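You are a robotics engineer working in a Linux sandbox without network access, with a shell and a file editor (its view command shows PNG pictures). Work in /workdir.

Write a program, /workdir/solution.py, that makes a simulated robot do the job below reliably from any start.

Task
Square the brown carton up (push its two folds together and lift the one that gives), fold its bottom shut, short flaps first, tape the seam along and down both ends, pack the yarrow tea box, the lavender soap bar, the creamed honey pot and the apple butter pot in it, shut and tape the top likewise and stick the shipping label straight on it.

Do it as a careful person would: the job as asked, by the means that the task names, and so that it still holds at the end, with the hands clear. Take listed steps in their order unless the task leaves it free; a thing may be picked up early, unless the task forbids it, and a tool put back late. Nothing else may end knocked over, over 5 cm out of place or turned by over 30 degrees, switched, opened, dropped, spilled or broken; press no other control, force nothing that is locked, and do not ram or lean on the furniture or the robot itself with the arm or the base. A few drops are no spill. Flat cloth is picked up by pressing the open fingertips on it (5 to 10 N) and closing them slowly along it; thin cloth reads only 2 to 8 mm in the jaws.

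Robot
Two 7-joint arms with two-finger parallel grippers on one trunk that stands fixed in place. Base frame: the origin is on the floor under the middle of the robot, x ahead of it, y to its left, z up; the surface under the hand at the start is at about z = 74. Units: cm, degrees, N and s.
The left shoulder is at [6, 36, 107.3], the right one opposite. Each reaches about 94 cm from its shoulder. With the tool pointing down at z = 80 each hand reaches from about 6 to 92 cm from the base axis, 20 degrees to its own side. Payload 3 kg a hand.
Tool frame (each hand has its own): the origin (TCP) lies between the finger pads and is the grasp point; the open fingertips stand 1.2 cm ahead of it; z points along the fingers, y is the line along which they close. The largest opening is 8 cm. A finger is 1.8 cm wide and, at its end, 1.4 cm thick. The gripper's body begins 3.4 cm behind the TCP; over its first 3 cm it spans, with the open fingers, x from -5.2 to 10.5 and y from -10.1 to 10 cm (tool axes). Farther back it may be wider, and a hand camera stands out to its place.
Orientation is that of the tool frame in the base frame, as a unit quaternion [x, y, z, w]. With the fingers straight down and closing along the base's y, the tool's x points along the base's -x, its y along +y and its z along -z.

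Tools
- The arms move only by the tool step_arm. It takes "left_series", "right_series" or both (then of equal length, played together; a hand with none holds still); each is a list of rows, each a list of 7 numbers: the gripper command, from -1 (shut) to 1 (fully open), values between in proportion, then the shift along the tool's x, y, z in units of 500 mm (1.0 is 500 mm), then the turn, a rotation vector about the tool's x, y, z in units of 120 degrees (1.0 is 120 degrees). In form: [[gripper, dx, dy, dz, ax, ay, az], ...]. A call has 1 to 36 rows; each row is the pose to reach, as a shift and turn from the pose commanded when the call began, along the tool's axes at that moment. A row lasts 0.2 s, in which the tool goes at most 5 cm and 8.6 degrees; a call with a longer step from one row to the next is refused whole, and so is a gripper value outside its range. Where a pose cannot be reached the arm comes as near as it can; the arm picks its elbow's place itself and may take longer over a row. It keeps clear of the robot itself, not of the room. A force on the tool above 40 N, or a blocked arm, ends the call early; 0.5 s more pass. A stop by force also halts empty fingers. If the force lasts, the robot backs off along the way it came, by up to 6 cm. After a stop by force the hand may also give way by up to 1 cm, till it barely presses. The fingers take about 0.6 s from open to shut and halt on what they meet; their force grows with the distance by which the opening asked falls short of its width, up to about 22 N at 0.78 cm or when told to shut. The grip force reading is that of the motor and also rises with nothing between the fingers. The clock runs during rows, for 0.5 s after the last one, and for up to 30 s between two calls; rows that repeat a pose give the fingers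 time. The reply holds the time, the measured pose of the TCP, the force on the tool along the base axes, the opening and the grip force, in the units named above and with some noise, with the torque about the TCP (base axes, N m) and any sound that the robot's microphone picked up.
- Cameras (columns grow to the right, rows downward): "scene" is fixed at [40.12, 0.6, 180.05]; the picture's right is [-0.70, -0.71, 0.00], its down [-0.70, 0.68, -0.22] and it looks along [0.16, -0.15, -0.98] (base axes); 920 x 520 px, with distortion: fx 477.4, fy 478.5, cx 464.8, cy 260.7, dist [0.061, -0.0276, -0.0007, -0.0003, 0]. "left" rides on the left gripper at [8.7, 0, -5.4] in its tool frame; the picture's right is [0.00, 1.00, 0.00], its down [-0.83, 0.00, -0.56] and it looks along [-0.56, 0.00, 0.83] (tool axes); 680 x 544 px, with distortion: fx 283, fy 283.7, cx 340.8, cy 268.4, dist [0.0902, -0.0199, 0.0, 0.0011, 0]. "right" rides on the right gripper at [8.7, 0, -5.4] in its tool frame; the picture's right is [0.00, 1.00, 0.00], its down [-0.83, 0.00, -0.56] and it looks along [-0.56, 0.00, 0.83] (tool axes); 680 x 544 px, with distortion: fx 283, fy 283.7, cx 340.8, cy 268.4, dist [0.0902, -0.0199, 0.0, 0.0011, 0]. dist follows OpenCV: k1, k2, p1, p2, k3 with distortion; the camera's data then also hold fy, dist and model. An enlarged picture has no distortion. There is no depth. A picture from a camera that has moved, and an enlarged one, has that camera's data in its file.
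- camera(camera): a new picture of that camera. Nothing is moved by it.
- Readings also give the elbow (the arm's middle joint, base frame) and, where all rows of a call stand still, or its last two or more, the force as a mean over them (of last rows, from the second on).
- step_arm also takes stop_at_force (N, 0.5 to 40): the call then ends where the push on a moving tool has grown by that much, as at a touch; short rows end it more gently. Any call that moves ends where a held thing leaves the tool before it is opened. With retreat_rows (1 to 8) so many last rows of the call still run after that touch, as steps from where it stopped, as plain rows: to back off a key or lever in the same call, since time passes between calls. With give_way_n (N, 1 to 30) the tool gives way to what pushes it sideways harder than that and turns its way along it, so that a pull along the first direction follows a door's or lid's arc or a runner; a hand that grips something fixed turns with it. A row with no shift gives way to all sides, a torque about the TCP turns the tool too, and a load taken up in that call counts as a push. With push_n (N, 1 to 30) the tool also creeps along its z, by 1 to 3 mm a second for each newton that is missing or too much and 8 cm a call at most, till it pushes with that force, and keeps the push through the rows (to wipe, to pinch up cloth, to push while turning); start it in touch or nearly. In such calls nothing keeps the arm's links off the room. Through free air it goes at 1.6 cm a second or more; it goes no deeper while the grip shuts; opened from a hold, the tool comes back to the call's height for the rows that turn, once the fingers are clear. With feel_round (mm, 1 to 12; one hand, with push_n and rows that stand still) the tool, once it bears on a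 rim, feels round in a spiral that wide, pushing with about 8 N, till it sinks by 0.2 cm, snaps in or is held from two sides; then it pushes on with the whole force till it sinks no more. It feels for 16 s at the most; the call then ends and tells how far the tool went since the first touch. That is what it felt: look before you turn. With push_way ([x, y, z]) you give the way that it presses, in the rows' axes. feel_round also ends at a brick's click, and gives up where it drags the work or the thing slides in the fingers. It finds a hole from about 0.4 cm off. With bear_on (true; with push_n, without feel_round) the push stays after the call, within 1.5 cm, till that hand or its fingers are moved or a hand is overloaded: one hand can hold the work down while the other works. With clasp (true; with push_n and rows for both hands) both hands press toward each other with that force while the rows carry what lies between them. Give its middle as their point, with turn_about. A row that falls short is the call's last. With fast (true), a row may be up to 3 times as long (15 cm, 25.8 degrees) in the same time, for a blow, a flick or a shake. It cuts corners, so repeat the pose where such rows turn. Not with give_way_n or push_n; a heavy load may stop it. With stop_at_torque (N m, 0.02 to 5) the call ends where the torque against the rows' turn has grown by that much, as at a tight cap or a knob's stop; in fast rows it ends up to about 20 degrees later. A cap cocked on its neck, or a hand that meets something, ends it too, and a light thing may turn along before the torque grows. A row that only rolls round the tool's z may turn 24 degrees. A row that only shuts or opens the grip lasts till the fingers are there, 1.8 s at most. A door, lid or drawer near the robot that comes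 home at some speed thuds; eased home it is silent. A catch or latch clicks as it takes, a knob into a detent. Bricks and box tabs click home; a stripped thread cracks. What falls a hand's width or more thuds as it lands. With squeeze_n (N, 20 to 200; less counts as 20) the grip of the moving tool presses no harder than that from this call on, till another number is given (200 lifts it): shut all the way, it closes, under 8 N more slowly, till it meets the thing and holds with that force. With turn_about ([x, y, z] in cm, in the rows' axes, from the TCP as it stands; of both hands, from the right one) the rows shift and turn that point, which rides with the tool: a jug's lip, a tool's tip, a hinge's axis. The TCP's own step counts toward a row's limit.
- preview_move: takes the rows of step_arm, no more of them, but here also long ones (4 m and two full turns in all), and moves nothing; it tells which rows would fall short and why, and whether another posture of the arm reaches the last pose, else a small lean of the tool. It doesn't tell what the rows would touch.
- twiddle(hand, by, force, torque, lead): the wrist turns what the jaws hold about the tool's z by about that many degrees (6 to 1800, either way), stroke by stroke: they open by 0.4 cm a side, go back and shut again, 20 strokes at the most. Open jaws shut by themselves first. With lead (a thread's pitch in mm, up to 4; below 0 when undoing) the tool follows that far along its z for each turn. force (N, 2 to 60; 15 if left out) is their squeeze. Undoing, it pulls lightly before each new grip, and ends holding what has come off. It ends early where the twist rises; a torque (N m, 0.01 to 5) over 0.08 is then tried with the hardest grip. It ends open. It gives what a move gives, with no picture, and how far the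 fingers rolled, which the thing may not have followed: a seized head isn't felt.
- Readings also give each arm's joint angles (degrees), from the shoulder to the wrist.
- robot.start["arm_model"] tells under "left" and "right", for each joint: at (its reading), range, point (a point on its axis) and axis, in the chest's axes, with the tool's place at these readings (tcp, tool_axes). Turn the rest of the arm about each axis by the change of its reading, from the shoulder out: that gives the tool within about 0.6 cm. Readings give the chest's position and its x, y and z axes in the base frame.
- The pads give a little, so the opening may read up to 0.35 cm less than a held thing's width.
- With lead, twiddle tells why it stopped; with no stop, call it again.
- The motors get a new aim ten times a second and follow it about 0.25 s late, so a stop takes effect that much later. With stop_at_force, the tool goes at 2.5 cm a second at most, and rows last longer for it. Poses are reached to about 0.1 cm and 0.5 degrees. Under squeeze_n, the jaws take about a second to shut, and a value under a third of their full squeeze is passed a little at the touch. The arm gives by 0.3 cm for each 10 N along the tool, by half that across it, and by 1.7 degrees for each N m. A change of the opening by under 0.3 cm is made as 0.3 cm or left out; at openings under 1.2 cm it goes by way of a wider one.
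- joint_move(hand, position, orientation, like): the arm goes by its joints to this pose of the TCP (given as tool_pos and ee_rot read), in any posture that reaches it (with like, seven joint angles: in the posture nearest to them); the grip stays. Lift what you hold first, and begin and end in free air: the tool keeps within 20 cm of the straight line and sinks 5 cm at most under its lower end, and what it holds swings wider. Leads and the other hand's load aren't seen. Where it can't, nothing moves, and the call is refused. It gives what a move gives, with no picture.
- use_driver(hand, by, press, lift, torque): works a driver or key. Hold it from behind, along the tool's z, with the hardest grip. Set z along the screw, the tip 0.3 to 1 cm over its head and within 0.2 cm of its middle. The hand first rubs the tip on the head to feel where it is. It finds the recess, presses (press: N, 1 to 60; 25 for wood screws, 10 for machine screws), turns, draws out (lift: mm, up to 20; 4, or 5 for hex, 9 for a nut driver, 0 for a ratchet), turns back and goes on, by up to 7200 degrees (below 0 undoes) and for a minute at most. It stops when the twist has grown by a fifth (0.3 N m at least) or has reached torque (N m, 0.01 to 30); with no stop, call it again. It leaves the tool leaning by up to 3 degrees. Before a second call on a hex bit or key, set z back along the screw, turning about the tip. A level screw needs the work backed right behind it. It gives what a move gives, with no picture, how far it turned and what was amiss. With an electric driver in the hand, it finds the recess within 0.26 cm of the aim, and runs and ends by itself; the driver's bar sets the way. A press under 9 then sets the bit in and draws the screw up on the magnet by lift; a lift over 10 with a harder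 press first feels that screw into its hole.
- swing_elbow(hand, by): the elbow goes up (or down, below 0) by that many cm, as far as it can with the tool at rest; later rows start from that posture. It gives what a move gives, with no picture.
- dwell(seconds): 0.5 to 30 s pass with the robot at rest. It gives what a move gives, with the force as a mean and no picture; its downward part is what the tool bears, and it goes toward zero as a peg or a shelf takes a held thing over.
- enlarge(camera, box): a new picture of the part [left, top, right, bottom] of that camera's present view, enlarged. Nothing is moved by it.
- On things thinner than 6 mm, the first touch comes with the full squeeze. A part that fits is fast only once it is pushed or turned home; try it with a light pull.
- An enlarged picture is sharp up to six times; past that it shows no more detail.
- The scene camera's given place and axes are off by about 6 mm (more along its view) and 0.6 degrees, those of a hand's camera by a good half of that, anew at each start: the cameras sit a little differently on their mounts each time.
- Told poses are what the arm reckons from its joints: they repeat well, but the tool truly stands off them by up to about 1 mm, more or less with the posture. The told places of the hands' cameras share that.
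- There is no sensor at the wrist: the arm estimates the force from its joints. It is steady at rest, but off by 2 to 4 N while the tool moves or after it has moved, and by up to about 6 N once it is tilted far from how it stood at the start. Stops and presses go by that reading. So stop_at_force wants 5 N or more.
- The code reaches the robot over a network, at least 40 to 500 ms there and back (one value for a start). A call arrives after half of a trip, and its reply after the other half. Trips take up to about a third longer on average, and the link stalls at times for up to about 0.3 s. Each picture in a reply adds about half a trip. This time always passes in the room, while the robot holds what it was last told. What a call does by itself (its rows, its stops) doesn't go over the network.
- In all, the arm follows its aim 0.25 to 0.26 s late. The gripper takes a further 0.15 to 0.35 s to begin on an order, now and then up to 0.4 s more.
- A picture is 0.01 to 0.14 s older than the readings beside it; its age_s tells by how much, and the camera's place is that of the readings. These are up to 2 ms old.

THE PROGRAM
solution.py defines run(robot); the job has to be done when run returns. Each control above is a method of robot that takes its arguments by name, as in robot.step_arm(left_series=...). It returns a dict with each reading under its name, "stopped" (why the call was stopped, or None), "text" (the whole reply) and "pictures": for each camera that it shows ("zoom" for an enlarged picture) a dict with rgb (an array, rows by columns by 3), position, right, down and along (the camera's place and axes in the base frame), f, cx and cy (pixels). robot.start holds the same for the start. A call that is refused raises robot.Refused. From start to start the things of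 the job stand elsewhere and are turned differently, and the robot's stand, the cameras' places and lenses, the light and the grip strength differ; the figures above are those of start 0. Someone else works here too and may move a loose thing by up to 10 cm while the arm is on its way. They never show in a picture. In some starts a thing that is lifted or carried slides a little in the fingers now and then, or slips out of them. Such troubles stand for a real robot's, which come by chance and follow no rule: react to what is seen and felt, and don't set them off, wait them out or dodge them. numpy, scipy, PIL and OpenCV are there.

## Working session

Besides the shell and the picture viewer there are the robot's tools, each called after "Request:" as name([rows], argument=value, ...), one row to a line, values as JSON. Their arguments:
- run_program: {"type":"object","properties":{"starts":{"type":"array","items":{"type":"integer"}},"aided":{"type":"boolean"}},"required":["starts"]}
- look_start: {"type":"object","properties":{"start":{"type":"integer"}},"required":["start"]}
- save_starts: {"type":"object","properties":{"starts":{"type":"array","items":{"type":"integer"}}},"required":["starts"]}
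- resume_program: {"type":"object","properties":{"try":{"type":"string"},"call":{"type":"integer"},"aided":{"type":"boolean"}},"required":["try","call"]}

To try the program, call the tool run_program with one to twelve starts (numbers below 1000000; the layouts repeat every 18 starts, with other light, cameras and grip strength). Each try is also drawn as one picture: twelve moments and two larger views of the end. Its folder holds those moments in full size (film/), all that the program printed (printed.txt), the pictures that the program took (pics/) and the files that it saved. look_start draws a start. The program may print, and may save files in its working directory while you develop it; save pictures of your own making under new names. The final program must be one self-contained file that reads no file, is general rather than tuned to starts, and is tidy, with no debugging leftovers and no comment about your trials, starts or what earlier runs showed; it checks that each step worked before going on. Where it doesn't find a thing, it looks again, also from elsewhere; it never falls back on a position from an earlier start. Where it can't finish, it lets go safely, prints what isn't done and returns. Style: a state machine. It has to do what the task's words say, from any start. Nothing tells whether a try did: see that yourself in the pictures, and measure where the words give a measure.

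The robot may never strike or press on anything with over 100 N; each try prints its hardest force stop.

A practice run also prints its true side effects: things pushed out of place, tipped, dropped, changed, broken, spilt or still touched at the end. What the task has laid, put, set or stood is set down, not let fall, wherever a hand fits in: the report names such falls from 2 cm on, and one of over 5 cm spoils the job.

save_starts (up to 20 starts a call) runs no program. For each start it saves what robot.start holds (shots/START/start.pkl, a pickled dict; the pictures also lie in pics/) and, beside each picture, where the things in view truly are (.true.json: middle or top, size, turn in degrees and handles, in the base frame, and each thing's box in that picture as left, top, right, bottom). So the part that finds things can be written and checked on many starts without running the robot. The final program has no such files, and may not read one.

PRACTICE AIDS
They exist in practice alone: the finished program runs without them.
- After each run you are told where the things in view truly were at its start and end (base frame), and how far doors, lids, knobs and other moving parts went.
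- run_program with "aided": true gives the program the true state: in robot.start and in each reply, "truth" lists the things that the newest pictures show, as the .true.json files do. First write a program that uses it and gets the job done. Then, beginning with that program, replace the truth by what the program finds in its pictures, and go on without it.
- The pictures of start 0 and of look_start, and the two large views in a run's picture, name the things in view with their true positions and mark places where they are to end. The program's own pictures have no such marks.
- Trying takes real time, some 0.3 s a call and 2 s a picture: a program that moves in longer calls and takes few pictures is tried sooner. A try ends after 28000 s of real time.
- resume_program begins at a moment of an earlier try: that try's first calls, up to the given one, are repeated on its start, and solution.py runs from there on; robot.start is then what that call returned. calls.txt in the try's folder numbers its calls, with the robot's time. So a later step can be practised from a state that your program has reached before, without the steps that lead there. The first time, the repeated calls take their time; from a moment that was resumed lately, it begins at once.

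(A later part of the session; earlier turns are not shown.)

Request:
run_program(starts=[1098,1102,1103,1105,1106,1107,1109,1113,1114,1115])

```text
start 1098: the program ran to its end; ended at 1120 s after 481 calls; force stops 0; side effects: none; picture: runs/085_start1098/film.png
truly, at the start (base frame, cm): brown carton middle [56.9, -22.1, 74.2], turned -96.0 degrees; yarrow tea box middle [64.2, -1.1, 75.8], turned -124.0 degrees; brown carton inside top [52.4, -21.6, 82.8], turned -96.0 degrees; lavender soap bar middle [62.2, 12.0, 75.3], turned -72.0 degrees; creamed honey pot middle [52.8, 21.2, 76.0], turned 30.0 degrees; apple butter pot middle [45.0, -3.5, 76.0], turned 113.0 degrees; shipping label middle [77.0, 5.0, 81.5], turned -57.0 degrees; label feeder middle [79.2, 6.4, 77.7], turned -57.0 degrees; brown carton back wall middle [55.0, -39.0, 75.2], turned to 178.0 degrees (shut 90.0, open 0.0); brown carton back top flap middle [64.3, -40.0, 75.2], turned to 0.0 degrees (shut 90.0, open 0.0); brown carton front top flap middle [66.2, -23.2, 74.2], turned to 0.0 degrees (shut 90.0, open 0.0); brown carton left wall middle [57.3, -18.6, 74.9], turned to 2.0 degrees (shut 90.0, open 0.0); brown carton left top flap middle [66.2, -19.6, 74.9], turned to 0.0 degrees (shut 90.0, open 0.0); brown carton back bottom flap middle [45.7, -38.0, 75.2], turned to 0.0 degrees (shut 90.0, open 0.0); brown carton front bottom flap middle [47.5, -21.1, 74.2], turned to 0.0 degrees (shut 90.0, open 0.0); brown carton left bottom flap middle [48.3, -17.6, 74.9], turned to 0.0 degrees (shut 90.0, open 0.0)
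truly, at the end (base frame, cm): brown carton middle [47.3, -15.5, 79.2], turned 51.0 degrees; yarrow tea box middle [67.1, 3.9, 78.7], turned -155.0 degrees; brown carton inside top [54.0, -21.0, 74.8], turned 51.0 degrees; lavender soap bar middle [62.2, 12.0, 75.3], turned -72.0 degrees; creamed honey pot middle [52.8, 21.2, 76.0], turned 30.0 degrees; apple butter pot middle [47.7, 7.9, 76.0], turned 113.0 degrees; shipping label middle [77.0, 5.0, 81.5], turned -57.0 degrees; brown carton left top flap middle [46.1, -30.6, 88.2], turned to -0.0 degrees (shut 90.0, open 0.0); brown carton back top flap middle [63.6, -29.5, 85.4], turned to -75.6 degrees (shut 90.0, open 0.0); red tape gun middle [60.3, -69.4, 76.9], turned 11.0 degrees; brown carton left wall middle [46.1, -30.6, 79.2], turned to 91.7 degrees (shut 90.0, open 0.0); brown carton right top flap middle [61.5, -11.7, 88.2], turned to 0.0 degrees (shut 90.0, open 0.0); brown carton back wall middle [60.4, -26.8, 79.2], turned to 88.3 degrees (shut 90.0, open 0.0); brown carton front top flap middle [44.2, -13.0, 86.0], turned to -66.8 degrees (shut 90.0, open 0.0)
truly, parts that move: brown carton back wall turns from 90 (shut) to 0 (open) degrees: 178 at the start, 45 to 178 on the way, 88.3 at the end; brown carton back top flap turns from 90 (shut) to 0 (open) degrees: 0 at the start, -128.3 to 0.8 on the way, -75.6 at the end; brown carton front top flap turns from 90 (shut) to 0 (open) degrees: 0 at the start, -114 to 5.7 on the way, -66.8 at the end; brown carton left wall turns from 90 (shut) to 0 (open) degrees: 2 at the start, 2 to 135 on the way, 91.7 at the end; brown carton left top flap turns from 90 (shut) to 0 (open) degrees: 0 at the start, 0 to 0 on the way, -0 at the end; brown carton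 back bottom flap turns from 90 (shut) to 0 (open) degrees: 0 at the start, -112.1 to 90.3 on the way, 90 at the end; brown carton front bottom flap turns from 90 (shut) to 0 (open) degrees: 0 at the start, -126.6 to 90.3 on the way, 90.2 at the end; brown carton left bottom flap turns from 90 (shut) to 0 (open) degrees: 0 at the start, 0 to 148.4 on the way, 90 at the end
pack: a thing has slipped out of the fingers
recover: the yarrow tea box is not in sight
recover: the yarrow tea box is not in sight
recover: the yarrow tea box is not in sight
recover: the yarrow tea box is not in sight
recover: the yarrow tea box is not in sight
recover: the yarrow tea box is not in sight
recover: the yarrow tea box is not in sight
recover: the yarrow tea box is not in sight
recover: the yarrow tea box is not in sight
recover: the yarrow tea box is not in sight
recover: the yarrow tea box is not in sight
recover: the yarrow tea box is not in sight
recover: the yarrow tea box is not in sight
recover: the yarrow tea box is not in sight
recover: the yarrow tea box is not in sight
recover: the yarrow tea box is not in sight
recover: the yarrow tea box is not in sight
recover: the yarrow tea box is not in sight
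recover: the yarrow tea box is not in sight
recover: the yarrow tea box is not in sight
recover: the yarrow tea box is not in sight
recover: the yarrow tea box is not in sight
recover: the yarrow tea box is not in sight
recover: the yarrow tea box is not in sight
Not done: packing the yarrow tea box
Not done: packing the lavender soap bar
Not done: packing the creamed honey pot
Not done: packing the apple butter pot
Not done: shutting and taping its top
Not done: sticking the label on straight

start 1102: the program ran to its end; ended at 841 s after 338 calls; force stops 0; side effects: none; picture: runs/085_start1102/film.png
truly, at the start (base frame, cm): brown carton middle [51.6, -9.9, 74.2], turned -91.0 degrees; yarrow tea box middle [56.6, 12.9, 75.8], turned -37.0 degrees; brown carton inside top [47.1, -9.8, 82.8], turned -91.0 degrees; lavender soap bar middle [57.4, 29.9, 75.3], turned -162.0 degrees; creamed honey pot middle [68.4, 10.4, 76.0], turned -148.0 degrees; apple butter pot middle [43.2, 13.6, 76.0], turned -96.0 degrees; shipping label middle [72.2, 26.2, 81.5], turned -112.0 degrees; brown carton back top flap middle [60.5, -27.1, 75.2], turned to 0.0 degrees (shut 90.0, open 0.0); brown carton back wall middle [51.1, -26.9, 75.2], turned to 178.0 degrees (shut 90.0, open 0.0); carton leaflet middle [82.0, -25.4, 87.3], turned -105.0 degrees; brown carton front top flap middle [60.9, -10.1, 74.2], turned to 0.0 degrees (shut 90.0, open 0.0); brown carton back bottom flap middle [41.7, -26.6, 75.2], turned to 0.0 degrees (shut 90.0, open 0.0); brown carton left top flap middle [60.6, -6.6, 74.9], turned to 0.0 degrees (shut 90.0, open 0.0); brown carton left wall middle [51.6, -6.4, 74.9], turned to 2.0 degrees (shut 90.0, open 0.0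); brown carton front bottom flap middle [42.2, -9.6, 74.2], turned to 0.0 degrees (shut 90.0, open 0.0); brown carton left bottom flap middle [42.7, -6.1, 74.9], turned to 0.0 degrees (shut 90.0, open 0.0)
truly, at the end (base frame, cm): brown carton middle [50.0, -8.6, 79.2], turned 21.0 degrees; shipping label middle [52.5, -12.3, 84.5], turned -69.0 degrees; red tape gun middle [60.3, -59.6, 76.9], turned 11.0 degrees; label feeder middle [74.7, 25.3, 77.7], turned -112.0 degrees; brown carton back top flap middle [55.1, -20.6, 84.3], turned to 90.1 degrees (shut 90.0, open 0.0); brown carton front top flap middle [51.5, -12.6, 84.3], turned to 90.3 degrees (shut 90.0, open 0.0); brown carton back wall middle [56.7, -24.6, 79.2], turned to 91.9 degrees (shut 90.0, open 0.0); brown carton left top flap middle [45.9, -19.3, 83.8], turned to 91.1 degrees (shut 90.0, open 0.0)
truly, parts that move: brown carton back top flap turns from 90 (shut) to 0 (open) degrees: 0 at the start, -121.6 to 90.3 on the way, 90.1 at the end; brown carton back wall turns from 90 (shut) to 0 (open) degrees: 178 at the start, 45 to 178 on the way, 91.9 at the end; brown carton front top flap turns from 90 (shut) to 0 (open) degrees: 0 at the start, -122.6 to 90.3 on the way, 90.3 at the end; brown carton back bottom flap turns from 90 (shut) to 0 (open) degrees: 0 at the start, -117.5 to 90.3 on the way, 90 at the end; brown carton left top flap turns from 90 (shut) to 0 (open) degrees: 0 at the start, -1.5 to 150.8 on the way, 91.1 at the end; brown carton left wall turns from 90 (shut) to 0 (open) degrees: 2 at the start, 2 to 135 on the way, 88.1 at the end; brown carton front bottom flap turns from 90 (shut) to 0 (open) degrees: 0 at the start, -117.1 to 90.3 on the way, 90 at the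 end; brown carton left bottom flap turns from 90 (shut) to 0 (open) degrees: 0 at the start, 0 to 147.7 on the way, 89.7 at the end

start 1103: the program ran to its end; ended at 1077 s after 406 calls; force stops 0; side effects: none; picture: runs/085_start1103/film.png
truly, at the start (base frame, cm): brown carton middle [71.5, -13.3, 74.2], turned -92.0 degrees; yarrow tea box middle [65.4, 6.7, 75.8], turned -138.0 degrees; brown carton inside top [67.0, -13.1, 82.8], turned -92.0 degrees; lavender soap bar middle [77.8, 8.4, 75.3], turned 158.0 degrees; creamed honey pot middle [59.5, 16.3, 76.0], turned 4.0 degrees; apple butter pot middle [67.4, 19.2, 76.0], turned -19.0 degrees; shipping label middle [89.0, 8.6, 81.5], turned -98.0 degrees; brown carton back bottom flap middle [61.4, -29.9, 75.2], turned to 0.0 degrees (shut 90.0, open 0.0); brown carton front bottom flap middle [62.1, -12.9, 74.2], turned to 0.0 degrees (shut 90.0, open 0.0); brown carton left bottom flap middle [62.7, -9.4, 74.9], turned to 0.0 degrees (shut 90.0, open 0.0); brown carton back wall middle [70.8, -30.3, 75.2], turned to 178.0 degrees (shut 90.0, open 0.0); brown carton left wall middle [71.6, -9.8, 74.9], turned to 2.0 degrees (shut 90.0, open 0.0); brown carton back top flap middle [80.2, -30.7, 75.2], turned to 0.0 degrees (shut 90.0, open 0.0); brown carton front top flap middle [80.9, -13.7, 74.2], turned to 0.0 degrees (shut 90.0, open 0.0); brown carton left top flap middle [80.6, -10.2, 74.9], turned to 0.0 degrees (shut 90.0, open 0.0); label feeder middle [91.6, 8.2, 77.7], turned -98.0 degrees
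truly, at the end (base frame, cm): brown carton middle [58.8, -1.0, 79.2], turned 21.0 degrees; shipping label middle [61.0, -4.9, 84.5], turned -69.0 degrees; brown carton front top flap middle [60.3, -5.0, 84.3], turned to 90.3 degrees (shut 90.0, open 0.0); brown carton right top flap middle [69.3, -6.2, 83.9], turned to 90.1 degrees (shut 90.0, open 0.0); brown carton left top flap middle [54.6, -11.8, 83.8], turned to 91.0 degrees (shut 90.0, open 0.0); brown carton back top flap middle [63.6, -13.1, 84.3], turned to 90.0 degrees (shut 90.0, open 0.0); red tape gun middle [75.3, -64.7, 76.9], turned 10.0 degrees
truly, parts that move: brown carton back bottom flap turns from 90 (shut) to 0 (open) degrees: 0 at the start, -115.5 to 90.4 on the way, 90 at the end; brown carton front bottom flap turns from 90 (shut) to 0 (open) degrees: 0 at the start, -117.9 to 90.4 on the way, 90 at the end; brown carton left bottom flap turns from 90 (shut) to 0 (open) degrees: 0 at the start, 0 to 147.8 on the way, 89.7 at the end; brown carton back wall turns from 90 (shut) to 0 (open) degrees: 178 at the start, 45 to 178 on the way, 90.6 at the end; brown carton left wall turns from 90 (shut) to 0 (open) degrees: 2 at the start, 2 to 135 on the way, 89.4 at the end; brown carton back top flap turns from 90 (shut) to 0 (open) degrees: 0 at the start, -120.8 to 90.3 on the way, 90 at the end; brown carton front top flap turns from 90 (shut) to 0 (open) degrees: 0 at the start, -123.5 to 90.4 on the way, 90.3 at the end; brown carton left top flap turns from 90 (shut) to 0 (open) degrees: 0 at the start, 0 to 150.6 on the way, 91 at the end

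start 1105: the program ran to its end; ended at 977 s after 434 calls; force stops 0; side effects: none; picture: runs/085_start1105/film.png
truly, at the start (base frame, cm): brown carton middle [61.9, -14.5, 74.2], turned -79.0 degrees; yarrow tea box middle [61.1, 4.5, 75.8], turned -18.0 degrees; brown carton inside top [57.5, -15.3, 82.8], turned -79.0 degrees; lavender soap bar middle [54.3, 19.5, 75.3], turned -151.0 degrees; creamed honey pot middle [50.4, 9.7, 76.0], turned 20.0 degrees; apple butter pot middle [72.5, 7.1, 76.0], turned -38.0 degrees; shipping label middle [82.2, 20.4, 81.5], turned -97.0 degrees; brown carton back bottom flap middle [56.0, -33.0, 75.2], turned to 0.0 degrees (shut 90.0, open 0.0); brown carton back wall middle [65.2, -31.1, 75.2], turned to 178.0 degrees (shut 90.0, open 0.0); brown carton front bottom flap middle [52.7, -16.3, 74.2], turned to 0.0 degrees (shut 90.0, open 0.0); brown carton left bottom flap middle [52.4, -12.8, 74.9], turned to 0.0 degrees (shut 90.0, open 0.0); brown carton left wall middle [61.2, -11.0, 74.9], turned to 2.0 degrees (shut 90.0, open 0.0); brown carton back top flap middle [74.4, -29.3, 75.2], turned to 0.0 degrees (shut 90.0, open 0.0); brown carton front top flap middle [71.1, -12.6, 74.2], turned to 0.0 degrees (shut 90.0, open 0.0); brown carton left top flap middle [70.0, -9.3, 74.9], turned to 0.0 degrees (shut 90.0, open 0.0); red tape gun middle [65.4, -59.6, 76.9], turned 10.0 degrees
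truly, at the end (base frame, cm): brown carton middle [53.8, -15.4, 79.2], turned 21.0 degrees; shipping label middle [56.7, -19.2, 84.5], turned -70.0 degrees; brown carton back top flap middle [58.6, -27.5, 84.3], turned to 90.2 degrees (shut 90.0, open 0.0); brown carton left top flap middle [49.6, -26.3, 83.8], turned to 91.0 degrees (shut 90.0, open 0.0); red tape gun middle [65.4, -59.5, 76.9], turned 11.0 degrees; brown carton back wall middle [60.1, -31.5, 79.2], turned to 90.4 degrees (shut 90.0, open 0.0); brown carton left wall middle [45.6, -27.8, 79.2], turned to 89.6 degrees (shut 90.0, open 0.0); brown carton front top flap middle [55.3, -19.4, 84.3], turned to 90.3 degrees (shut 90.0, open 0.0); brown carton right top flap middle [64.3, -20.6, 83.9], turned to 90.6 degrees (shut 90.0, open 0.0)
truly, parts that move: brown carton back bottom flap turns from 90 (shut) to 0 (open) degrees: 0 at the start, -111.7 to 90.3 on the way, 90 at the end; brown carton back wall turns from 90 (shut) to 0 (open) degrees: 178 at the start, 45 to 178 on the way, 90.4 at the end; brown carton front bottom flap turns from 90 (shut) to 0 (open) degrees: 0 at the start, -127.1 to 90.3 on the way, 90 at the end; brown carton left bottom flap turns from 90 (shut) to 0 (open) degrees: 0 at the start, 0 to 147.7 on the way, 89.7 at the end; brown carton left wall turns from 90 (shut) to 0 (open) degrees: 2 at the start, 2 to 135 on the way, 89.6 at the end; brown carton back top flap turns from 90 (shut) to 0 (open) degrees: 0 at the start, -125.6 to 90.3 on the way, 90.2 at the end; brown carton front top flap turns from 90 (shut) to 0 (open) degrees: 0 at the start, -116.2 to 90.3 on the way, 90.3 at the end; brown carton left top flap turns from 90 (shut) to 0 (open) degrees: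 0 at the start, -0.3 to 150.7 on the way, 91 at the end
tape: a thing has slipped out of the fingers
turn: the tape gun is in the way
turn: the tape gun is in the way
pack: a thing has slipped out of the fingers

start 1106: the program ran to its end; ended at 900 s after 375 calls; force stops 0; side effects: none; picture: runs/085_start1106/film.png
truly, at the start (base frame, cm): brown carton middle [56.8, -24.2, 74.2], turned -90.0 degrees; yarrow tea box middle [56.6, -6.0, 75.8], turned 133.0 degrees; brown carton inside top [52.4, -24.2, 82.8], turned -90.0 degrees; lavender soap bar middle [57.3, 4.5, 75.3], turned 158.0 degrees; creamed honey pot middle [40.0, 3.2, 76.0], turned 143.0 degrees; apple butter pot middle [58.0, 20.8, 76.0], turned -142.0 degrees; shipping label middle [73.0, 8.0, 81.5], turned -90.0 degrees; brown carton left bottom flap middle [47.8, -20.7, 74.9], turned to 0.0 degrees (shut 90.0, open 0.0); brown carton front bottom flap middle [47.4, -24.2, 74.2], turned to 0.0 degrees (shut 90.0, open 0.0); brown carton left wall middle [56.8, -20.7, 74.9], turned to 2.0 degrees (shut 90.0, open 0.0); brown carton back bottom flap middle [47.5, -41.2, 75.2], turned to 0.0 degrees (shut 90.0, open 0.0); brown carton back wall middle [56.8, -41.2, 75.2], turned to 178.0 degrees (shut 90.0, open 0.0); brown carton left top flap middle [65.8, -20.7, 74.9], turned to 0.0 degrees (shut 90.0, open 0.0); brown carton right bottom flap middle [47.9, -44.7, 74.5], turned to -0.0 degrees (shut 90.0, open 0.0); brown carton front top flap middle [66.2, -24.2, 74.2], turned to 0.0 degrees (shut 90.0, open 0.0); brown carton right wall middle [56.8, -44.7, 74.5], turned to 2.0 degrees (shut 90.0, open 0.0)
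truly, at the end (base frame, cm): brown carton middle [48.9, -19.8, 79.2], turned 22.0 degrees; shipping label middle [51.2, -23.7, 84.5], turned -68.0 degrees; brown carton back top flap middle [53.9, -31.8, 84.3], turned to 90.0 degrees (shut 90.0, open 0.0); brown carton left top flap middle [44.8, -30.6, 83.9], turned to 90.0 degrees (shut 90.0, open 0.0); brown carton back wall middle [55.5, -35.8, 79.2], turned to 90.8 degrees (shut 90.0, open 0.0); brown carton right top flap middle [59.5, -25.0, 83.9], turned to 90.0 degrees (shut 90.0, open 0.0); brown carton front top flap middle [50.5, -23.8, 84.3], turned to 90.2 degrees (shut 90.0, open 0.0); red tape gun middle [60.8, -69.4, 76.9], turned 11.0 degrees; brown carton left wall middle [40.8, -32.3, 79.2], turned to 89.2 degrees (shut 90.0, open 0.0); label feeder middle [75.6, 8.0, 77.7], turned -90.0 degrees
truly, parts that move: brown carton left bottom flap turns from 90 (shut) to 0 (open) degrees: 0 at the start, 0 to 146.8 on the way, 89.7 at the end; brown carton front bottom flap turns from 90 (shut) to 0 (open) degrees: 0 at the start, -119 to 90.3 on the way, 90 at the end; brown carton left wall turns from 90 (shut) to 0 (open) degrees: 2 at the start, 2 to 135 on the way, 89.2 at the end; brown carton back bottom flap turns from 90 (shut) to 0 (open) degrees: 0 at the start, -116.5 to 90.3 on the way, 90 at the end; brown carton back wall turns from 90 (shut) to 0 (open) degrees: 178 at the start, 45 to 178 on the way, 90.8 at the end; brown carton left top flap turns from 90 (shut) to 0 (open) degrees: 0 at the start, 0 to 148.8 on the way, 90 at the end; brown carton right bottom flap turns from 90 (shut) to 0 (open) degrees: -0 at the start, -0 to 151.6 on the way, 89.7 at the end; brown carton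 front top flap turns from 90 (shut) to 0 (open) degrees: 0 at the start, -116.1 to 90.3 on the way, 90.2 at the end

start 1107: the program ran to its end; ended at 849 s after 275 calls; force stops 0; side effects: none; picture: runs/085_start1107/film.png
truly, at the start (base frame, cm): brown carton middle [64.8, -23.2, 74.2], turned -110.0 degrees; yarrow tea box middle [56.3, 25.2, 75.8], turned 164.0 degrees; brown carton inside top [60.7, -21.6, 82.8], turned -110.0 degrees; lavender soap bar middle [50.9, 3.1, 75.3], turned 53.0 degrees; creamed honey pot middle [61.9, 9.6, 76.0], turned -7.0 degrees; apple butter pot middle [67.7, 19.1, 76.0], turned -129.0 degrees; shipping label middle [78.2, 6.3, 81.5], turned -92.0 degrees; brown carton back bottom flap middle [50.1, -35.8, 75.2], turned to 0.0 degrees (shut 90.0, open 0.0); brown carton front bottom flap middle [56.0, -19.9, 74.2], turned to 0.0 degrees (shut 90.0, open 0.0); brown carton left bottom flap middle [57.6, -16.8, 74.9], turned to 0.0 degrees (shut 90.0, open 0.0); brown carton back wall middle [58.9, -39.1, 75.2], turned to 178.0 degrees (shut 90.0, open 0.0); brown carton left wall middle [66.1, -19.9, 74.9], turned to 2.0 degrees (shut 90.0, open 0.0); brown carton back top flap middle [67.7, -42.4, 75.2], turned to 0.0 degrees (shut 90.0, open 0.0); label feeder middle [80.8, 6.2, 77.7], turned -92.0 degrees; brown carton front top flap middle [73.6, -26.5, 74.2], turned to 0.0 degrees (shut 90.0, open 0.0); brown carton left top flap middle [74.5, -23.1, 74.9], turned to 0.0 degrees (shut 90.0, open 0.0)
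truly, at the end (base frame, cm): brown carton middle [39.6, -12.3, 79.3], turned 63.0 degrees; yarrow tea box middle [56.3, 25.2, 75.8], turned 164.0 degrees; brown carton inside top [47.4, -16.3, 74.8], turned 63.0 degrees; lavender soap bar middle [48.9, 8.2, 75.3], turned 53.0 degrees; creamed honey pot middle [61.9, 9.6, 76.0], turned -7.0 degrees; apple butter pot middle [67.7, 19.1, 76.0], turned -129.0 degrees; shipping label middle [78.2, 6.3, 81.5], turned -92.0 degrees; brown carton right top flap middle [53.0, -5.2, 88.3], turned to 0.0 degrees (shut 90.0, open 0.0); brown carton left top flap middle [42.0, -26.9, 88.3], turned to -0.0 degrees (shut 90.0, open 0.0); brown carton back top flap middle [57.4, -20.9, 87.9], turned to -32.3 degrees (shut 90.0, open 0.0); red tape gun middle [65.4, -64.7, 76.9], turned 11.0 degrees; brown carton right wall middle [53.0, -5.2, 79.3], turned to 88.4 degrees (shut 90.0, open 0.0); brown carton front top flap middle [38.6, -11.8, 88.5], turned to -15.8 degrees (shut 90.0, open 0.0); brown carton left wall middle [42.0, -26.9, 79.3], turned to 88.4 degrees (shut 90.0, open 0.0)
truly, parts that move: brown carton back bottom flap turns from 90 (shut) to 0 (open) degrees: 0 at the start, -122.9 to 90.3 on the way, 89.8 at the end; brown carton front bottom flap turns from 90 (shut) to 0 (open) degrees: 0 at the start, -118.6 to 90.3 on the way, 90 at the end; brown carton left bottom flap turns from 90 (shut) to 0 (open) degrees: 0 at the start, 0 to 146.5 on the way, 89.8 at the end; brown carton back wall turns from 90 (shut) to 0 (open) degrees: 178 at the start, 45 to 178 on the way, 91.6 at the end; brown carton left wall turns from 90 (shut) to 0 (open) degrees: 2 at the start, 2 to 135 on the way, 88.4 at the end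; brown carton back top flap turns from 90 (shut) to 0 (open) degrees: 0 at the start, -53.8 to 1.6 on the way, -32.3 at the end; brown carton front top flap turns from 90 (shut) to 0 (open) degrees: 0 at the start, -29.6 to 1.6 on the way, -15.8 at the end; brown carton left top flap turns from 90 (shut) to 0 (open) degrees: 0 at the start, 0 to 0 on the way, -0 at the end
Not done: packing the yarrow tea box
Not done: packing the lavender soap bar
Not done: packing the creamed honey pot
Not done: packing the apple butter pot
Not done: shutting and taping its top
Not done: sticking the label on straight

start 1109: the program ran to its end; ended at 767 s after 306 calls; force stops 0; side effects: none; picture: runs/085_start1109/film.png
truly, at the start (base frame, cm): brown carton middle [58.7, -9.7, 74.2], turned -85.0 degrees; yarrow tea box middle [61.8, 33.3, 75.8], turned 178.0 degrees; brown carton inside top [54.3, -10.1, 82.8], turned -85.0 degrees; lavender soap bar middle [71.1, 12.4, 75.3], turned 124.0 degrees; creamed honey pot middle [52.0, 14.6, 76.0], turned 72.0 degrees; apple butter pot middle [50.3, 30.9, 76.0], turned 98.0 degrees; shipping label middle [85.3, 16.8, 81.5], turned -74.0 degrees; brown carton left wall middle [58.4, -6.2, 74.9], turned to 2.0 degrees (shut 90.0, open 0.0); brown carton left bottom flap middle [49.5, -6.9, 74.9], turned to 0.0 degrees (shut 90.0, open 0.0); brown carton front bottom flap middle [49.4, -10.5, 74.2], turned to 0.0 degrees (shut 90.0, open 0.0); brown carton back wall middle [60.1, -26.7, 75.2], turned to 178.0 degrees (shut 90.0, open 0.0); brown carton back bottom flap middle [50.7, -27.4, 75.2], turned to 0.0 degrees (shut 90.0, open 0.0); brown carton left top flap middle [67.4, -5.5, 74.9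], turned to 0.0 degrees (shut 90.0, open 0.0); brown carton front top flap middle [68.1, -9.0, 74.2], turned to 0.0 degrees (shut 90.0, open 0.0); brown carton back top flap middle [69.5, -25.9, 75.2], turned to 0.0 degrees (shut 90.0, open 0.0); carton leaflet middle [92.4, -14.6, 87.3], turned -84.0 degrees
truly, at the end (base frame, cm): brown carton middle [53.9, -0.6, 79.2], turned 60.0 degrees; yarrow tea box middle [58.8, -3.2, 76.2], turned -30.0 degrees; brown carton inside top [61.4, -4.9, 74.8], turned 60.0 degrees; lavender soap bar middle [67.2, 12.8, 75.3], turned 124.0 degrees; creamed honey pot middle [52.0, 14.6, 76.0], turned 72.0 degrees; apple butter pot middle [50.3, 30.9, 76.0], turned 98.0 degrees; shipping label middle [85.3, 16.8, 81.5], turned -74.0 degrees; brown carton right top flap middle [67.5, 5.8, 88.2], turned to 0.0 degrees (shut 90.0, open 0.0); brown carton front top flap middle [50.4, 1.4, 86.0], turned to -66.7 degrees (shut 90.0, open 0.0); red tape gun middle [65.3, -54.4, 76.9], turned 10.0 degrees; brown carton right wall middle [67.6, 5.7, 79.2], turned to 89.0 degrees (shut 90.0, open 0.0); brown carton left top flap middle [55.4, -15.4, 88.2], turned to -0.0 degrees (shut 90.0, open 0.0); brown carton right bottom flap middle [65.5, 2.0, 74.6], turned to 89.9 degrees (shut 90.0, open 0.0)
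truly, parts that move: brown carton left wall turns from 90 (shut) to 0 (open) degrees: 2 at the start, 2 to 135 on the way, 89 at the end; brown carton left bottom flap turns from 90 (shut) to 0 (open) degrees: 0 at the start, 0 to 148.7 on the way, 89.9 at the end; brown carton front bottom flap turns from 90 (shut) to 0 (open) degrees: 0 at the start, -126.7 to 90.4 on the way, 90.2 at the end; brown carton back wall turns from 90 (shut) to 0 (open) degrees: 178 at the start, 45 to 178 on the way, 91 at the end; brown carton back bottom flap turns from 90 (shut) to 0 (open) degrees: 0 at the start, -112.2 to 90.3 on the way, 90 at the end; brown carton left top flap turns from 90 (shut) to 0 (open) degrees: 0 at the start, 0 to 0 on the way, -0 at the end; brown carton front top flap turns from 90 (shut) to 0 (open) degrees: 0 at the start, -113.7 to 4.4 on the way, -66.7 at the end; brown carton back top flap turns from 90 (shut) to 0 (open) degrees: 0 at the start, -123 to 1.2 on the way, -72.4 at the end
tape: the right arm does not reach
pack: the lavender soap bar is in the way
make_room: the carton is in the way
move_aside: the leaflet is in the way
pack: the lavender soap bar is in the way
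make_room: the carton is in the way
move_aside: the leaflet is in the way
pack: the lavender soap bar is in the way
make_room: the carton is in the way
move_aside: the leaflet is in the way
pack: the lavender soap bar is in the way
make_room: the carton is in the way
move_aside: the leaflet is in the way
pack: the lavender soap bar is in the way
make_room: the carton is in the way
pack: the lavender soap bar is in the way
make_room: the carton is in the way
Not done: packing the lavender soap bar
Not done: packing the creamed honey pot
Not done: packing the apple butter pot
Not done: shutting and taping its top
Not done: sticking the label on straight

start 1113: the program ran to its end; ended at 788 s after 373 calls; force stops 0; side effects: none; picture: runs/085_start1113/film.png
truly, at the start (base frame, cm): brown carton middle [64.6, -17.6, 74.2], turned -88.0 degrees; yarrow tea box middle [78.6, -0.3, 75.8], turned 59.0 degrees; brown carton inside top [60.2, -17.7, 82.8], turned -88.0 degrees; lavender soap bar middle [89.5, -5.1, 75.3], turned 96.0 degrees; creamed honey pot middle [68.7, 6.1, 76.0], turned 107.0 degrees; apple butter pot middle [63.6, 22.1, 76.0], turned -81.0 degrees; shipping label middle [84.3, 13.4, 81.5], turned -76.0 degrees; brown carton back wall middle [65.2, -34.5, 75.2], turned to 178.0 degrees (shut 90.0, open 0.0); brown carton back bottom flap middle [55.8, -34.8, 75.2], turned to 0.0 degrees (shut 90.0, open 0.0); brown carton back top flap middle [74.5, -34.2, 75.2], turned to 0.0 degrees (shut 90.0, open 0.0); brown carton left wall middle [64.5, -14.0, 74.9], turned to 2.0 degrees (shut 90.0, open 0.0); brown carton front bottom flap middle [55.2, -17.9, 74.2], turned to 0.0 degrees (shut 90.0, open 0.0); brown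 carton left bottom flap middle [55.5, -14.3, 74.9], turned to 0.0 degrees (shut 90.0, open 0.0); brown carton front top flap middle [74.0, -17.3, 74.2], turned to 0.0 degrees (shut 90.0, open 0.0); brown carton left top flap middle [73.5, -13.8, 74.9], turned to 0.0 degrees (shut 90.0, open 0.0); label feeder middle [86.9, 14.0, 77.7], turned -76.0 degrees
truly, at the end (base frame, cm): brown carton middle [55.4, -7.8, 87.6], turned -168.0 degrees; yarrow tea box middle [72.6, 23.7, 75.8], turned 108.0 degrees; brown carton inside top [57.2, -16.3, 92.1], turned -168.0 degrees; lavender soap bar middle [60.6, 11.8, 75.3], turned 93.0 degrees; creamed honey pot middle [74.8, 8.0, 76.0], turned 107.0 degrees; apple butter pot middle [63.6, 22.1, 76.0], turned -81.0 degrees; shipping label middle [84.3, 13.4, 81.5], turned -76.0 degrees; brown carton back bottom flap middle [58.5, -22.0, 96.0], turned to 40.6 degrees (shut 90.0, open 0.0); brown carton front bottom flap middle [56.0, -10.6, 95.9], turned to 42.7 degrees (shut 90.0, open 0.0); brown carton back wall middle [59.0, -24.8, 87.6], turned to 89.8 degrees (shut 90.0, open 0.0); brown carton right bottom flap middle [49.5, -17.8, 92.4], turned to 89.4 degrees (shut 90.0, open 0.0); brown carton left bottom flap middle [64.9, -14.7, 92.4], turned to 88.5 degrees (shut 90.0, open 0.0); brown carton right wall middle [45.3, -18.8, 87.6], turned to 90.2 degrees (shut 90.0, open 0.0); brown carton back top flap middle [59.0, -24.7, 78.3], turned to 1.1 degrees (shut 90.0, open 0.0); brown carton front top flap middle [55.4, -7.8, 78.3], turned to 0.4 degrees (shut 90.0, open 0.0); brown carton left wall middle [69.2, -13.8, 87.6], turned to 90.2 degrees (shut 90.0, open 0.0)
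truly, parts that move: brown carton back wall turns from 90 (shut) to 0 (open) degrees: 178 at the start, 45 to 178 on the way, 89.8 at the end; brown carton back bottom flap turns from 90 (shut) to 0 (open) degrees: 0 at the start, -114.7 to 90.3 on the way, 40.6 at the end; brown carton back top flap turns from 90 (shut) to 0 (open) degrees: 0 at the start, -0.3 to 2.3 on the way, 1.1 at the end; brown carton left wall turns from 90 (shut) to 0 (open) degrees: 2 at the start, 2 to 135 on the way, 90.2 at the end; brown carton front bottom flap turns from 90 (shut) to 0 (open) degrees: 0 at the start, -118.9 to 90.3 on the way, 42.7 at the end; brown carton left bottom flap turns from 90 (shut) to 0 (open) degrees: 0 at the start, 0 to 146.9 on the way, 88.5 at the end; brown carton front top flap turns from 90 (shut) to 0 (open) degrees: 0 at the start, 0 to 1.6 on the way, 0.4 at the end; brown carton left top flap turns from 90 (shut) to 0 (open) degrees: 0 at the start, 0 to 0 on the way, 0 at the end
open_up: the carton has moved
tape: the hand meets nothing
tape: the hand meets nothing
tape: the hand meets nothing
inspect: a move was refused: it found no way there; nothing moved
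inspect: a move was refused: it found no way there; nothing moved
inspect: a move was refused: it found no way there; nothing moved
inspect: a move was refused: it found no way there; nothing moved
Not done: shutting and taping its bottom
Not done: packing the yarrow tea box
Not done: packing the lavender soap bar
Not done: packing the creamed honey pot
Not done: packing the apple butter pot
Not done: shutting and taping its top
Not done: sticking the label on straight

start 1114: the program ran to its end; ended at 882 s after 344 calls; force stops 0; side effects: none; picture: runs/085_start1114/film.png
truly, at the start (base frame, cm): brown carton middle [55.4, -15.6, 74.2], turned -78.0 degrees; yarrow tea box middle [63.7, 15.7, 75.8], turned 102.0 degrees; brown carton inside top [51.0, -16.5, 82.8], turned -78.0 degrees; lavender soap bar middle [54.1, 30.2, 75.3], turned 110.0 degrees; creamed honey pot middle [52.0, 15.5, 76.0], turned 108.0 degrees; apple butter pot middle [47.5, 5.2, 76.0], turned -79.0 degrees; shipping label middle [83.3, 17.6, 81.5], turned -61.0 degrees; brown carton back bottom flap middle [49.7, -34.2, 75.2], turned to 0.0 degrees (shut 90.0, open 0.0); brown carton back wall middle [58.8, -32.3, 75.2], turned to 178.0 degrees (shut 90.0, open 0.0); brown carton front bottom flap middle [46.2, -17.5, 74.2], turned to 0.0 degrees (shut 90.0, open 0.0); brown carton left bottom flap middle [45.8, -14.0, 74.9], turned to 0.0 degrees (shut 90.0, open 0.0); brown carton left wall middle [54.7, -12.2, 74.9], turned to 2.0 degrees (shut 90.0, open 0.0); brown carton back top flap middle [68.0, -30.3, 75.2], turned to 0.0 degrees (shut 90.0, open 0.0); brown carton front top flap middle [64.6, -13.7, 74.2], turned to 0.0 degrees (shut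 90.0, open 0.0); brown carton left top flap middle [63.5, -10.3, 74.9], turned to 0.0 degrees (shut 90.0, open 0.0); label feeder middle [85.6, 18.8, 77.7], turned -61.0 degrees
truly, at the end (base frame, cm): brown carton middle [53.1, -15.9, 79.2], turned 22.0 degrees; shipping label middle [55.1, -19.6, 84.5], turned -68.0 degrees; brown carton back top flap middle [58.1, -27.9, 84.3], turned to 90.1 degrees (shut 90.0, open 0.0); brown carton left top flap middle [49.1, -26.9, 83.9], turned to 90.0 degrees (shut 90.0, open 0.0); red tape gun middle [65.3, -59.7, 76.9], turned 11.0 degrees; brown carton back wall middle [59.7, -31.9, 79.2], turned to 90.2 degrees (shut 90.0, open 0.0); brown carton left wall middle [45.1, -28.5, 79.2], turned to 89.8 degrees (shut 90.0, open 0.0); brown carton front top flap middle [54.7, -19.9, 84.3], turned to 90.2 degrees (shut 90.0, open 0.0); brown carton right top flap middle [63.7, -20.9, 83.9], turned to 90.0 degrees (shut 90.0, open 0.0)
truly, parts that move: brown carton back bottom flap turns from 90 (shut) to 0 (open) degrees: 0 at the start, -115.4 to 90.3 on the way, 90 at the end; brown carton back wall turns from 90 (shut) to 0 (open) degrees: 178 at the start, 45 to 178 on the way, 90.2 at the end; brown carton front bottom flap turns from 90 (shut) to 0 (open) degrees: 0 at the start, -122.4 to 90.4 on the way, 90 at the end; brown carton left bottom flap turns from 90 (shut) to 0 (open) degrees: 0 at the start, 0 to 146.4 on the way, 89.7 at the end; brown carton left wall turns from 90 (shut) to 0 (open) degrees: 2 at the start, 2 to 135 on the way, 89.8 at the end; brown carton back top flap turns from 90 (shut) to 0 (open) degrees: 0 at the start, -116.1 to 90.3 on the way, 90.1 at the end; brown carton front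 top flap turns from 90 (shut) to 0 (open) degrees: 0 at the start, -125.3 to 90.3 on the way, 90.2 at the end; brown carton left top flap turns from 90 (shut) to 0 (open) degrees: 0 at the start, 0 to 149 on the way, 90 at the end

start 1115: the program ran to its end; ended at 954 s after 355 calls; force stops 0; side effects: none; picture: runs/085_start1115/film.png
truly, at the start (base frame, cm): brown carton middle [55.4, -20.5, 74.2], turned -72.0 degrees; yarrow tea box middle [54.6, 3.3, 75.8], turned 146.0 degrees; brown carton inside top [51.2, -21.9, 82.8], turned -72.0 degrees; lavender soap bar middle [52.6, 15.3, 75.3], turned 149.0 degrees; creamed honey pot middle [37.8, 7.0, 76.0], turned -73.0 degrees; apple butter pot middle [52.6, 24.6, 76.0], turned -83.0 degrees; shipping label middle [73.6, 12.8, 81.5], turned -121.0 degrees; brown carton back wall middle [60.6, -36.7, 75.2], turned to 178.0 degrees (shut 90.0, open 0.0); brown carton back top flap middle [69.6, -33.8, 75.2], turned to 0.0 degrees (shut 90.0, open 0.0); brown carton back bottom flap middle [51.7, -39.6, 75.2], turned to 0.0 degrees (shut 90.0, open 0.0); label feeder middle [75.8, 11.4, 77.7], turned -121.0 degrees; brown carton left wall middle [54.4, -17.2, 74.9], turned to 2.0 degrees (shut 90.0, open 0.0); brown carton front top flap middle [64.4, -17.7, 74.2], turned to 0.0 degrees (shut 90.0, open 0.0); brown carton left top flap middle [62.9, -14.4, 74.9], turned to 0.0 degrees (shut 90.0, open 0.0); brown carton front bottom flap middle [46.5, -23.4, 74.2], turned to 0.0 degrees (shut 90.0, open 0.0); brown carton left bottom flap middle [45.8, -19.9, 74.9], turned to 0.0 degrees (shut 90.0, open 0.0)
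truly, at the end (base frame, cm): brown carton middle [48.2, -17.3, 79.2], turned 22.0 degrees; shipping label middle [51.1, -20.8, 84.5], turned -68.0 degrees; brown carton back top flap middle [53.8, -29.1, 84.3], turned to 90.1 degrees (shut 90.0, open 0.0); red tape gun middle [55.4, -64.6, 76.9], turned 10.0 degrees; brown carton back wall middle [55.4, -33.1, 79.2], turned to 92.3 degrees (shut 90.0, open 0.0); brown carton left top flap middle [44.5, -28.0, 83.7], turned to 92.3 degrees (shut 90.0, open 0.0); brown carton right top flap middle [59.2, -22.4, 83.9], turned to 90.2 degrees (shut 90.0, open 0.0); brown carton front top flap middle [49.9, -21.3, 84.3], turned to 90.3 degrees (shut 90.0, open 0.0); label feeder middle [75.8, 11.4, 77.7], turned -121.0 degrees; brown carton left wall middle [40.5, -29.8, 79.2], turned to 87.7 degrees (shut 90.0, open 0.0)
truly, parts that move: brown carton back wall turns from 90 (shut) to 0 (open) degrees: 178 at the start, 45 to 178 on the way, 92.3 at the end; brown carton back top flap turns from 90 (shut) to 0 (open) degrees: 0 at the start, -121.7 to 90.3 on the way, 90.1 at the end; brown carton back bottom flap turns from 90 (shut) to 0 (open) degrees: 0 at the start, -114.7 to 90.3 on the way, 90 at the end; brown carton left wall turns from 90 (shut) to 0 (open) degrees: 2 at the start, 2 to 135 on the way, 87.7 at the end; brown carton front top flap turns from 90 (shut) to 0 (open) degrees: 0 at the start, -120.6 to 90.3 on the way, 90.3 at the end; brown carton left top flap turns from 90 (shut) to 0 (open) degrees: 0 at the start, -1.3 to 152.7 on the way, 92.3 at the end; brown carton front bottom flap turns from 90 (shut) to 0 (open) degrees: 0 at the start, -120.6 to 90.3 on the way, 90 at the end; brown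 carton left bottom flap turns from 90 (shut) to 0 (open) degrees: 0 at the start, 0 to 148.1 on the way, 89.7 at the end
```

```bash
cd /workdir; cmp solution.py versions/v4.py && echo same; for s in 1098 1107 1109 1113; do echo == $s; grep -c . runs/085_start$s/calls.txt; grep camera runs/085_start$s/calls.txt | awk 'NR%2==1{printf "%s(%d) ",$1,$2}'; echo; done
```

```text
same
== 1098
481
3(4) 7(9) 12(45) 18(54) 24(63) 29(70) 32(77) 36(82) 40(99) 44(107) 51(144) 56(153) 61(173) 68(186) 75(206) 80(216) 85(236) 89(245) 95(279) 103(294) 111(312) 140(392) 150(407) 156(415) 160(428) 166(454) 174(470) 181(491) 189(505) 198(521) 202(527) 206(539) 210(544) 214(549) 218(564) 222(569) 226(574) 230(590) 234(596) 238(600) 242(616) 246(622) 250(626) 254(641) 258(646) 262(651) 266(665) 270(670) 274(676) 278(690) 282(696) 286(701) 290(716) 294(722) 298(727) 302(743) 306(748) 310(753) 314(767) 318(773) 322(777) 326(791) 330(796) 334(801) 338(815) 342(820) 346(825) 350(838) 354(844) 358(849) 362(864) 366(869) 370(874) 374(889) 378(895) 382(900) 386(914) 390(920) 394(925) 398(939) 402(945) 406(949) 410(964) 414(969) 418(974) 422(990) 426(996) 430(1000) 434(1016) 438(1022) 442(1027) 446(1043) 450(1049) 454(1053) 458(1068) 462(1074) 466(1079) 470(1093) 474(1099) 478(1104) 
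== 1107
275
3(6) 7(13) 12(52) 18(64) 24(74) 29(85) 32(94) 36(100) 40(119) 44(128) 51(168) 56(179) 61(201) 68(217) 75(239) 80(251) 85(274) 89(285) 95(321) 102(340) 110(362) 134(444) 144(464) 152(480) 157(498) 162(525) 168(541) 175(565) 181(580) 184(591) 189(604) 196(625) 203(642) 206(652) 211(665) 218(687) 225(703) 228(714) 233(727) 240(748) 245(761) 248(772) 253(785) 260(806) 264(814) 271(837) 
== 1109
306
3(5) 7(12) 12(47) 16(55) 21(62) 25(80) 29(88) 36(125) 41(134) 46(155) 53(168) 60(186) 65(196) 70(216) 74(226) 80(258) 84(265) 88(279) 94(291) 102(309) 127(383) 137(402) 144(412) 149(427) 154(451) 160(465) 167(486) 173(498) 180(514) 186(524) 196(543) 200(548) 204(559) 207(562) 211(574) 215(579) 219(584) 223(598) 226(602) 230(614) 234(620) 238(625) 242(639) 246(643) 250(655) 254(660) 258(665) 262(677) 265(681) 269(691) 273(697) 277(701) 281(714) 284(717) 288(729) 292(734) 296(739) 300(752) 303(755) 
== 1113
369
3(4) 7(9) 12(47) 16(54) 22(70) 28(79) 34(87) 39(106) 42(112) 46(118) 49(124) 56(139) 62(148) 68(156) 72(161) 78(170) 84(178) 90(188) 96(197) 102(205) 107(211) 111(217) 114(225) 118(230) 122(247) 126(255) 133(292) 138(301) 143(321) 150(334) 157(354) 162(365) 167(385) 171(394) 177(427) 183(438) 191(456) 218(507) 227(523) 235(535) 240(548) 248(567) 283(630) 292(646) 300(658) 305(671) 313(690) 341(743) 350(759) 354(765) 358(770) 362(776) 
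```

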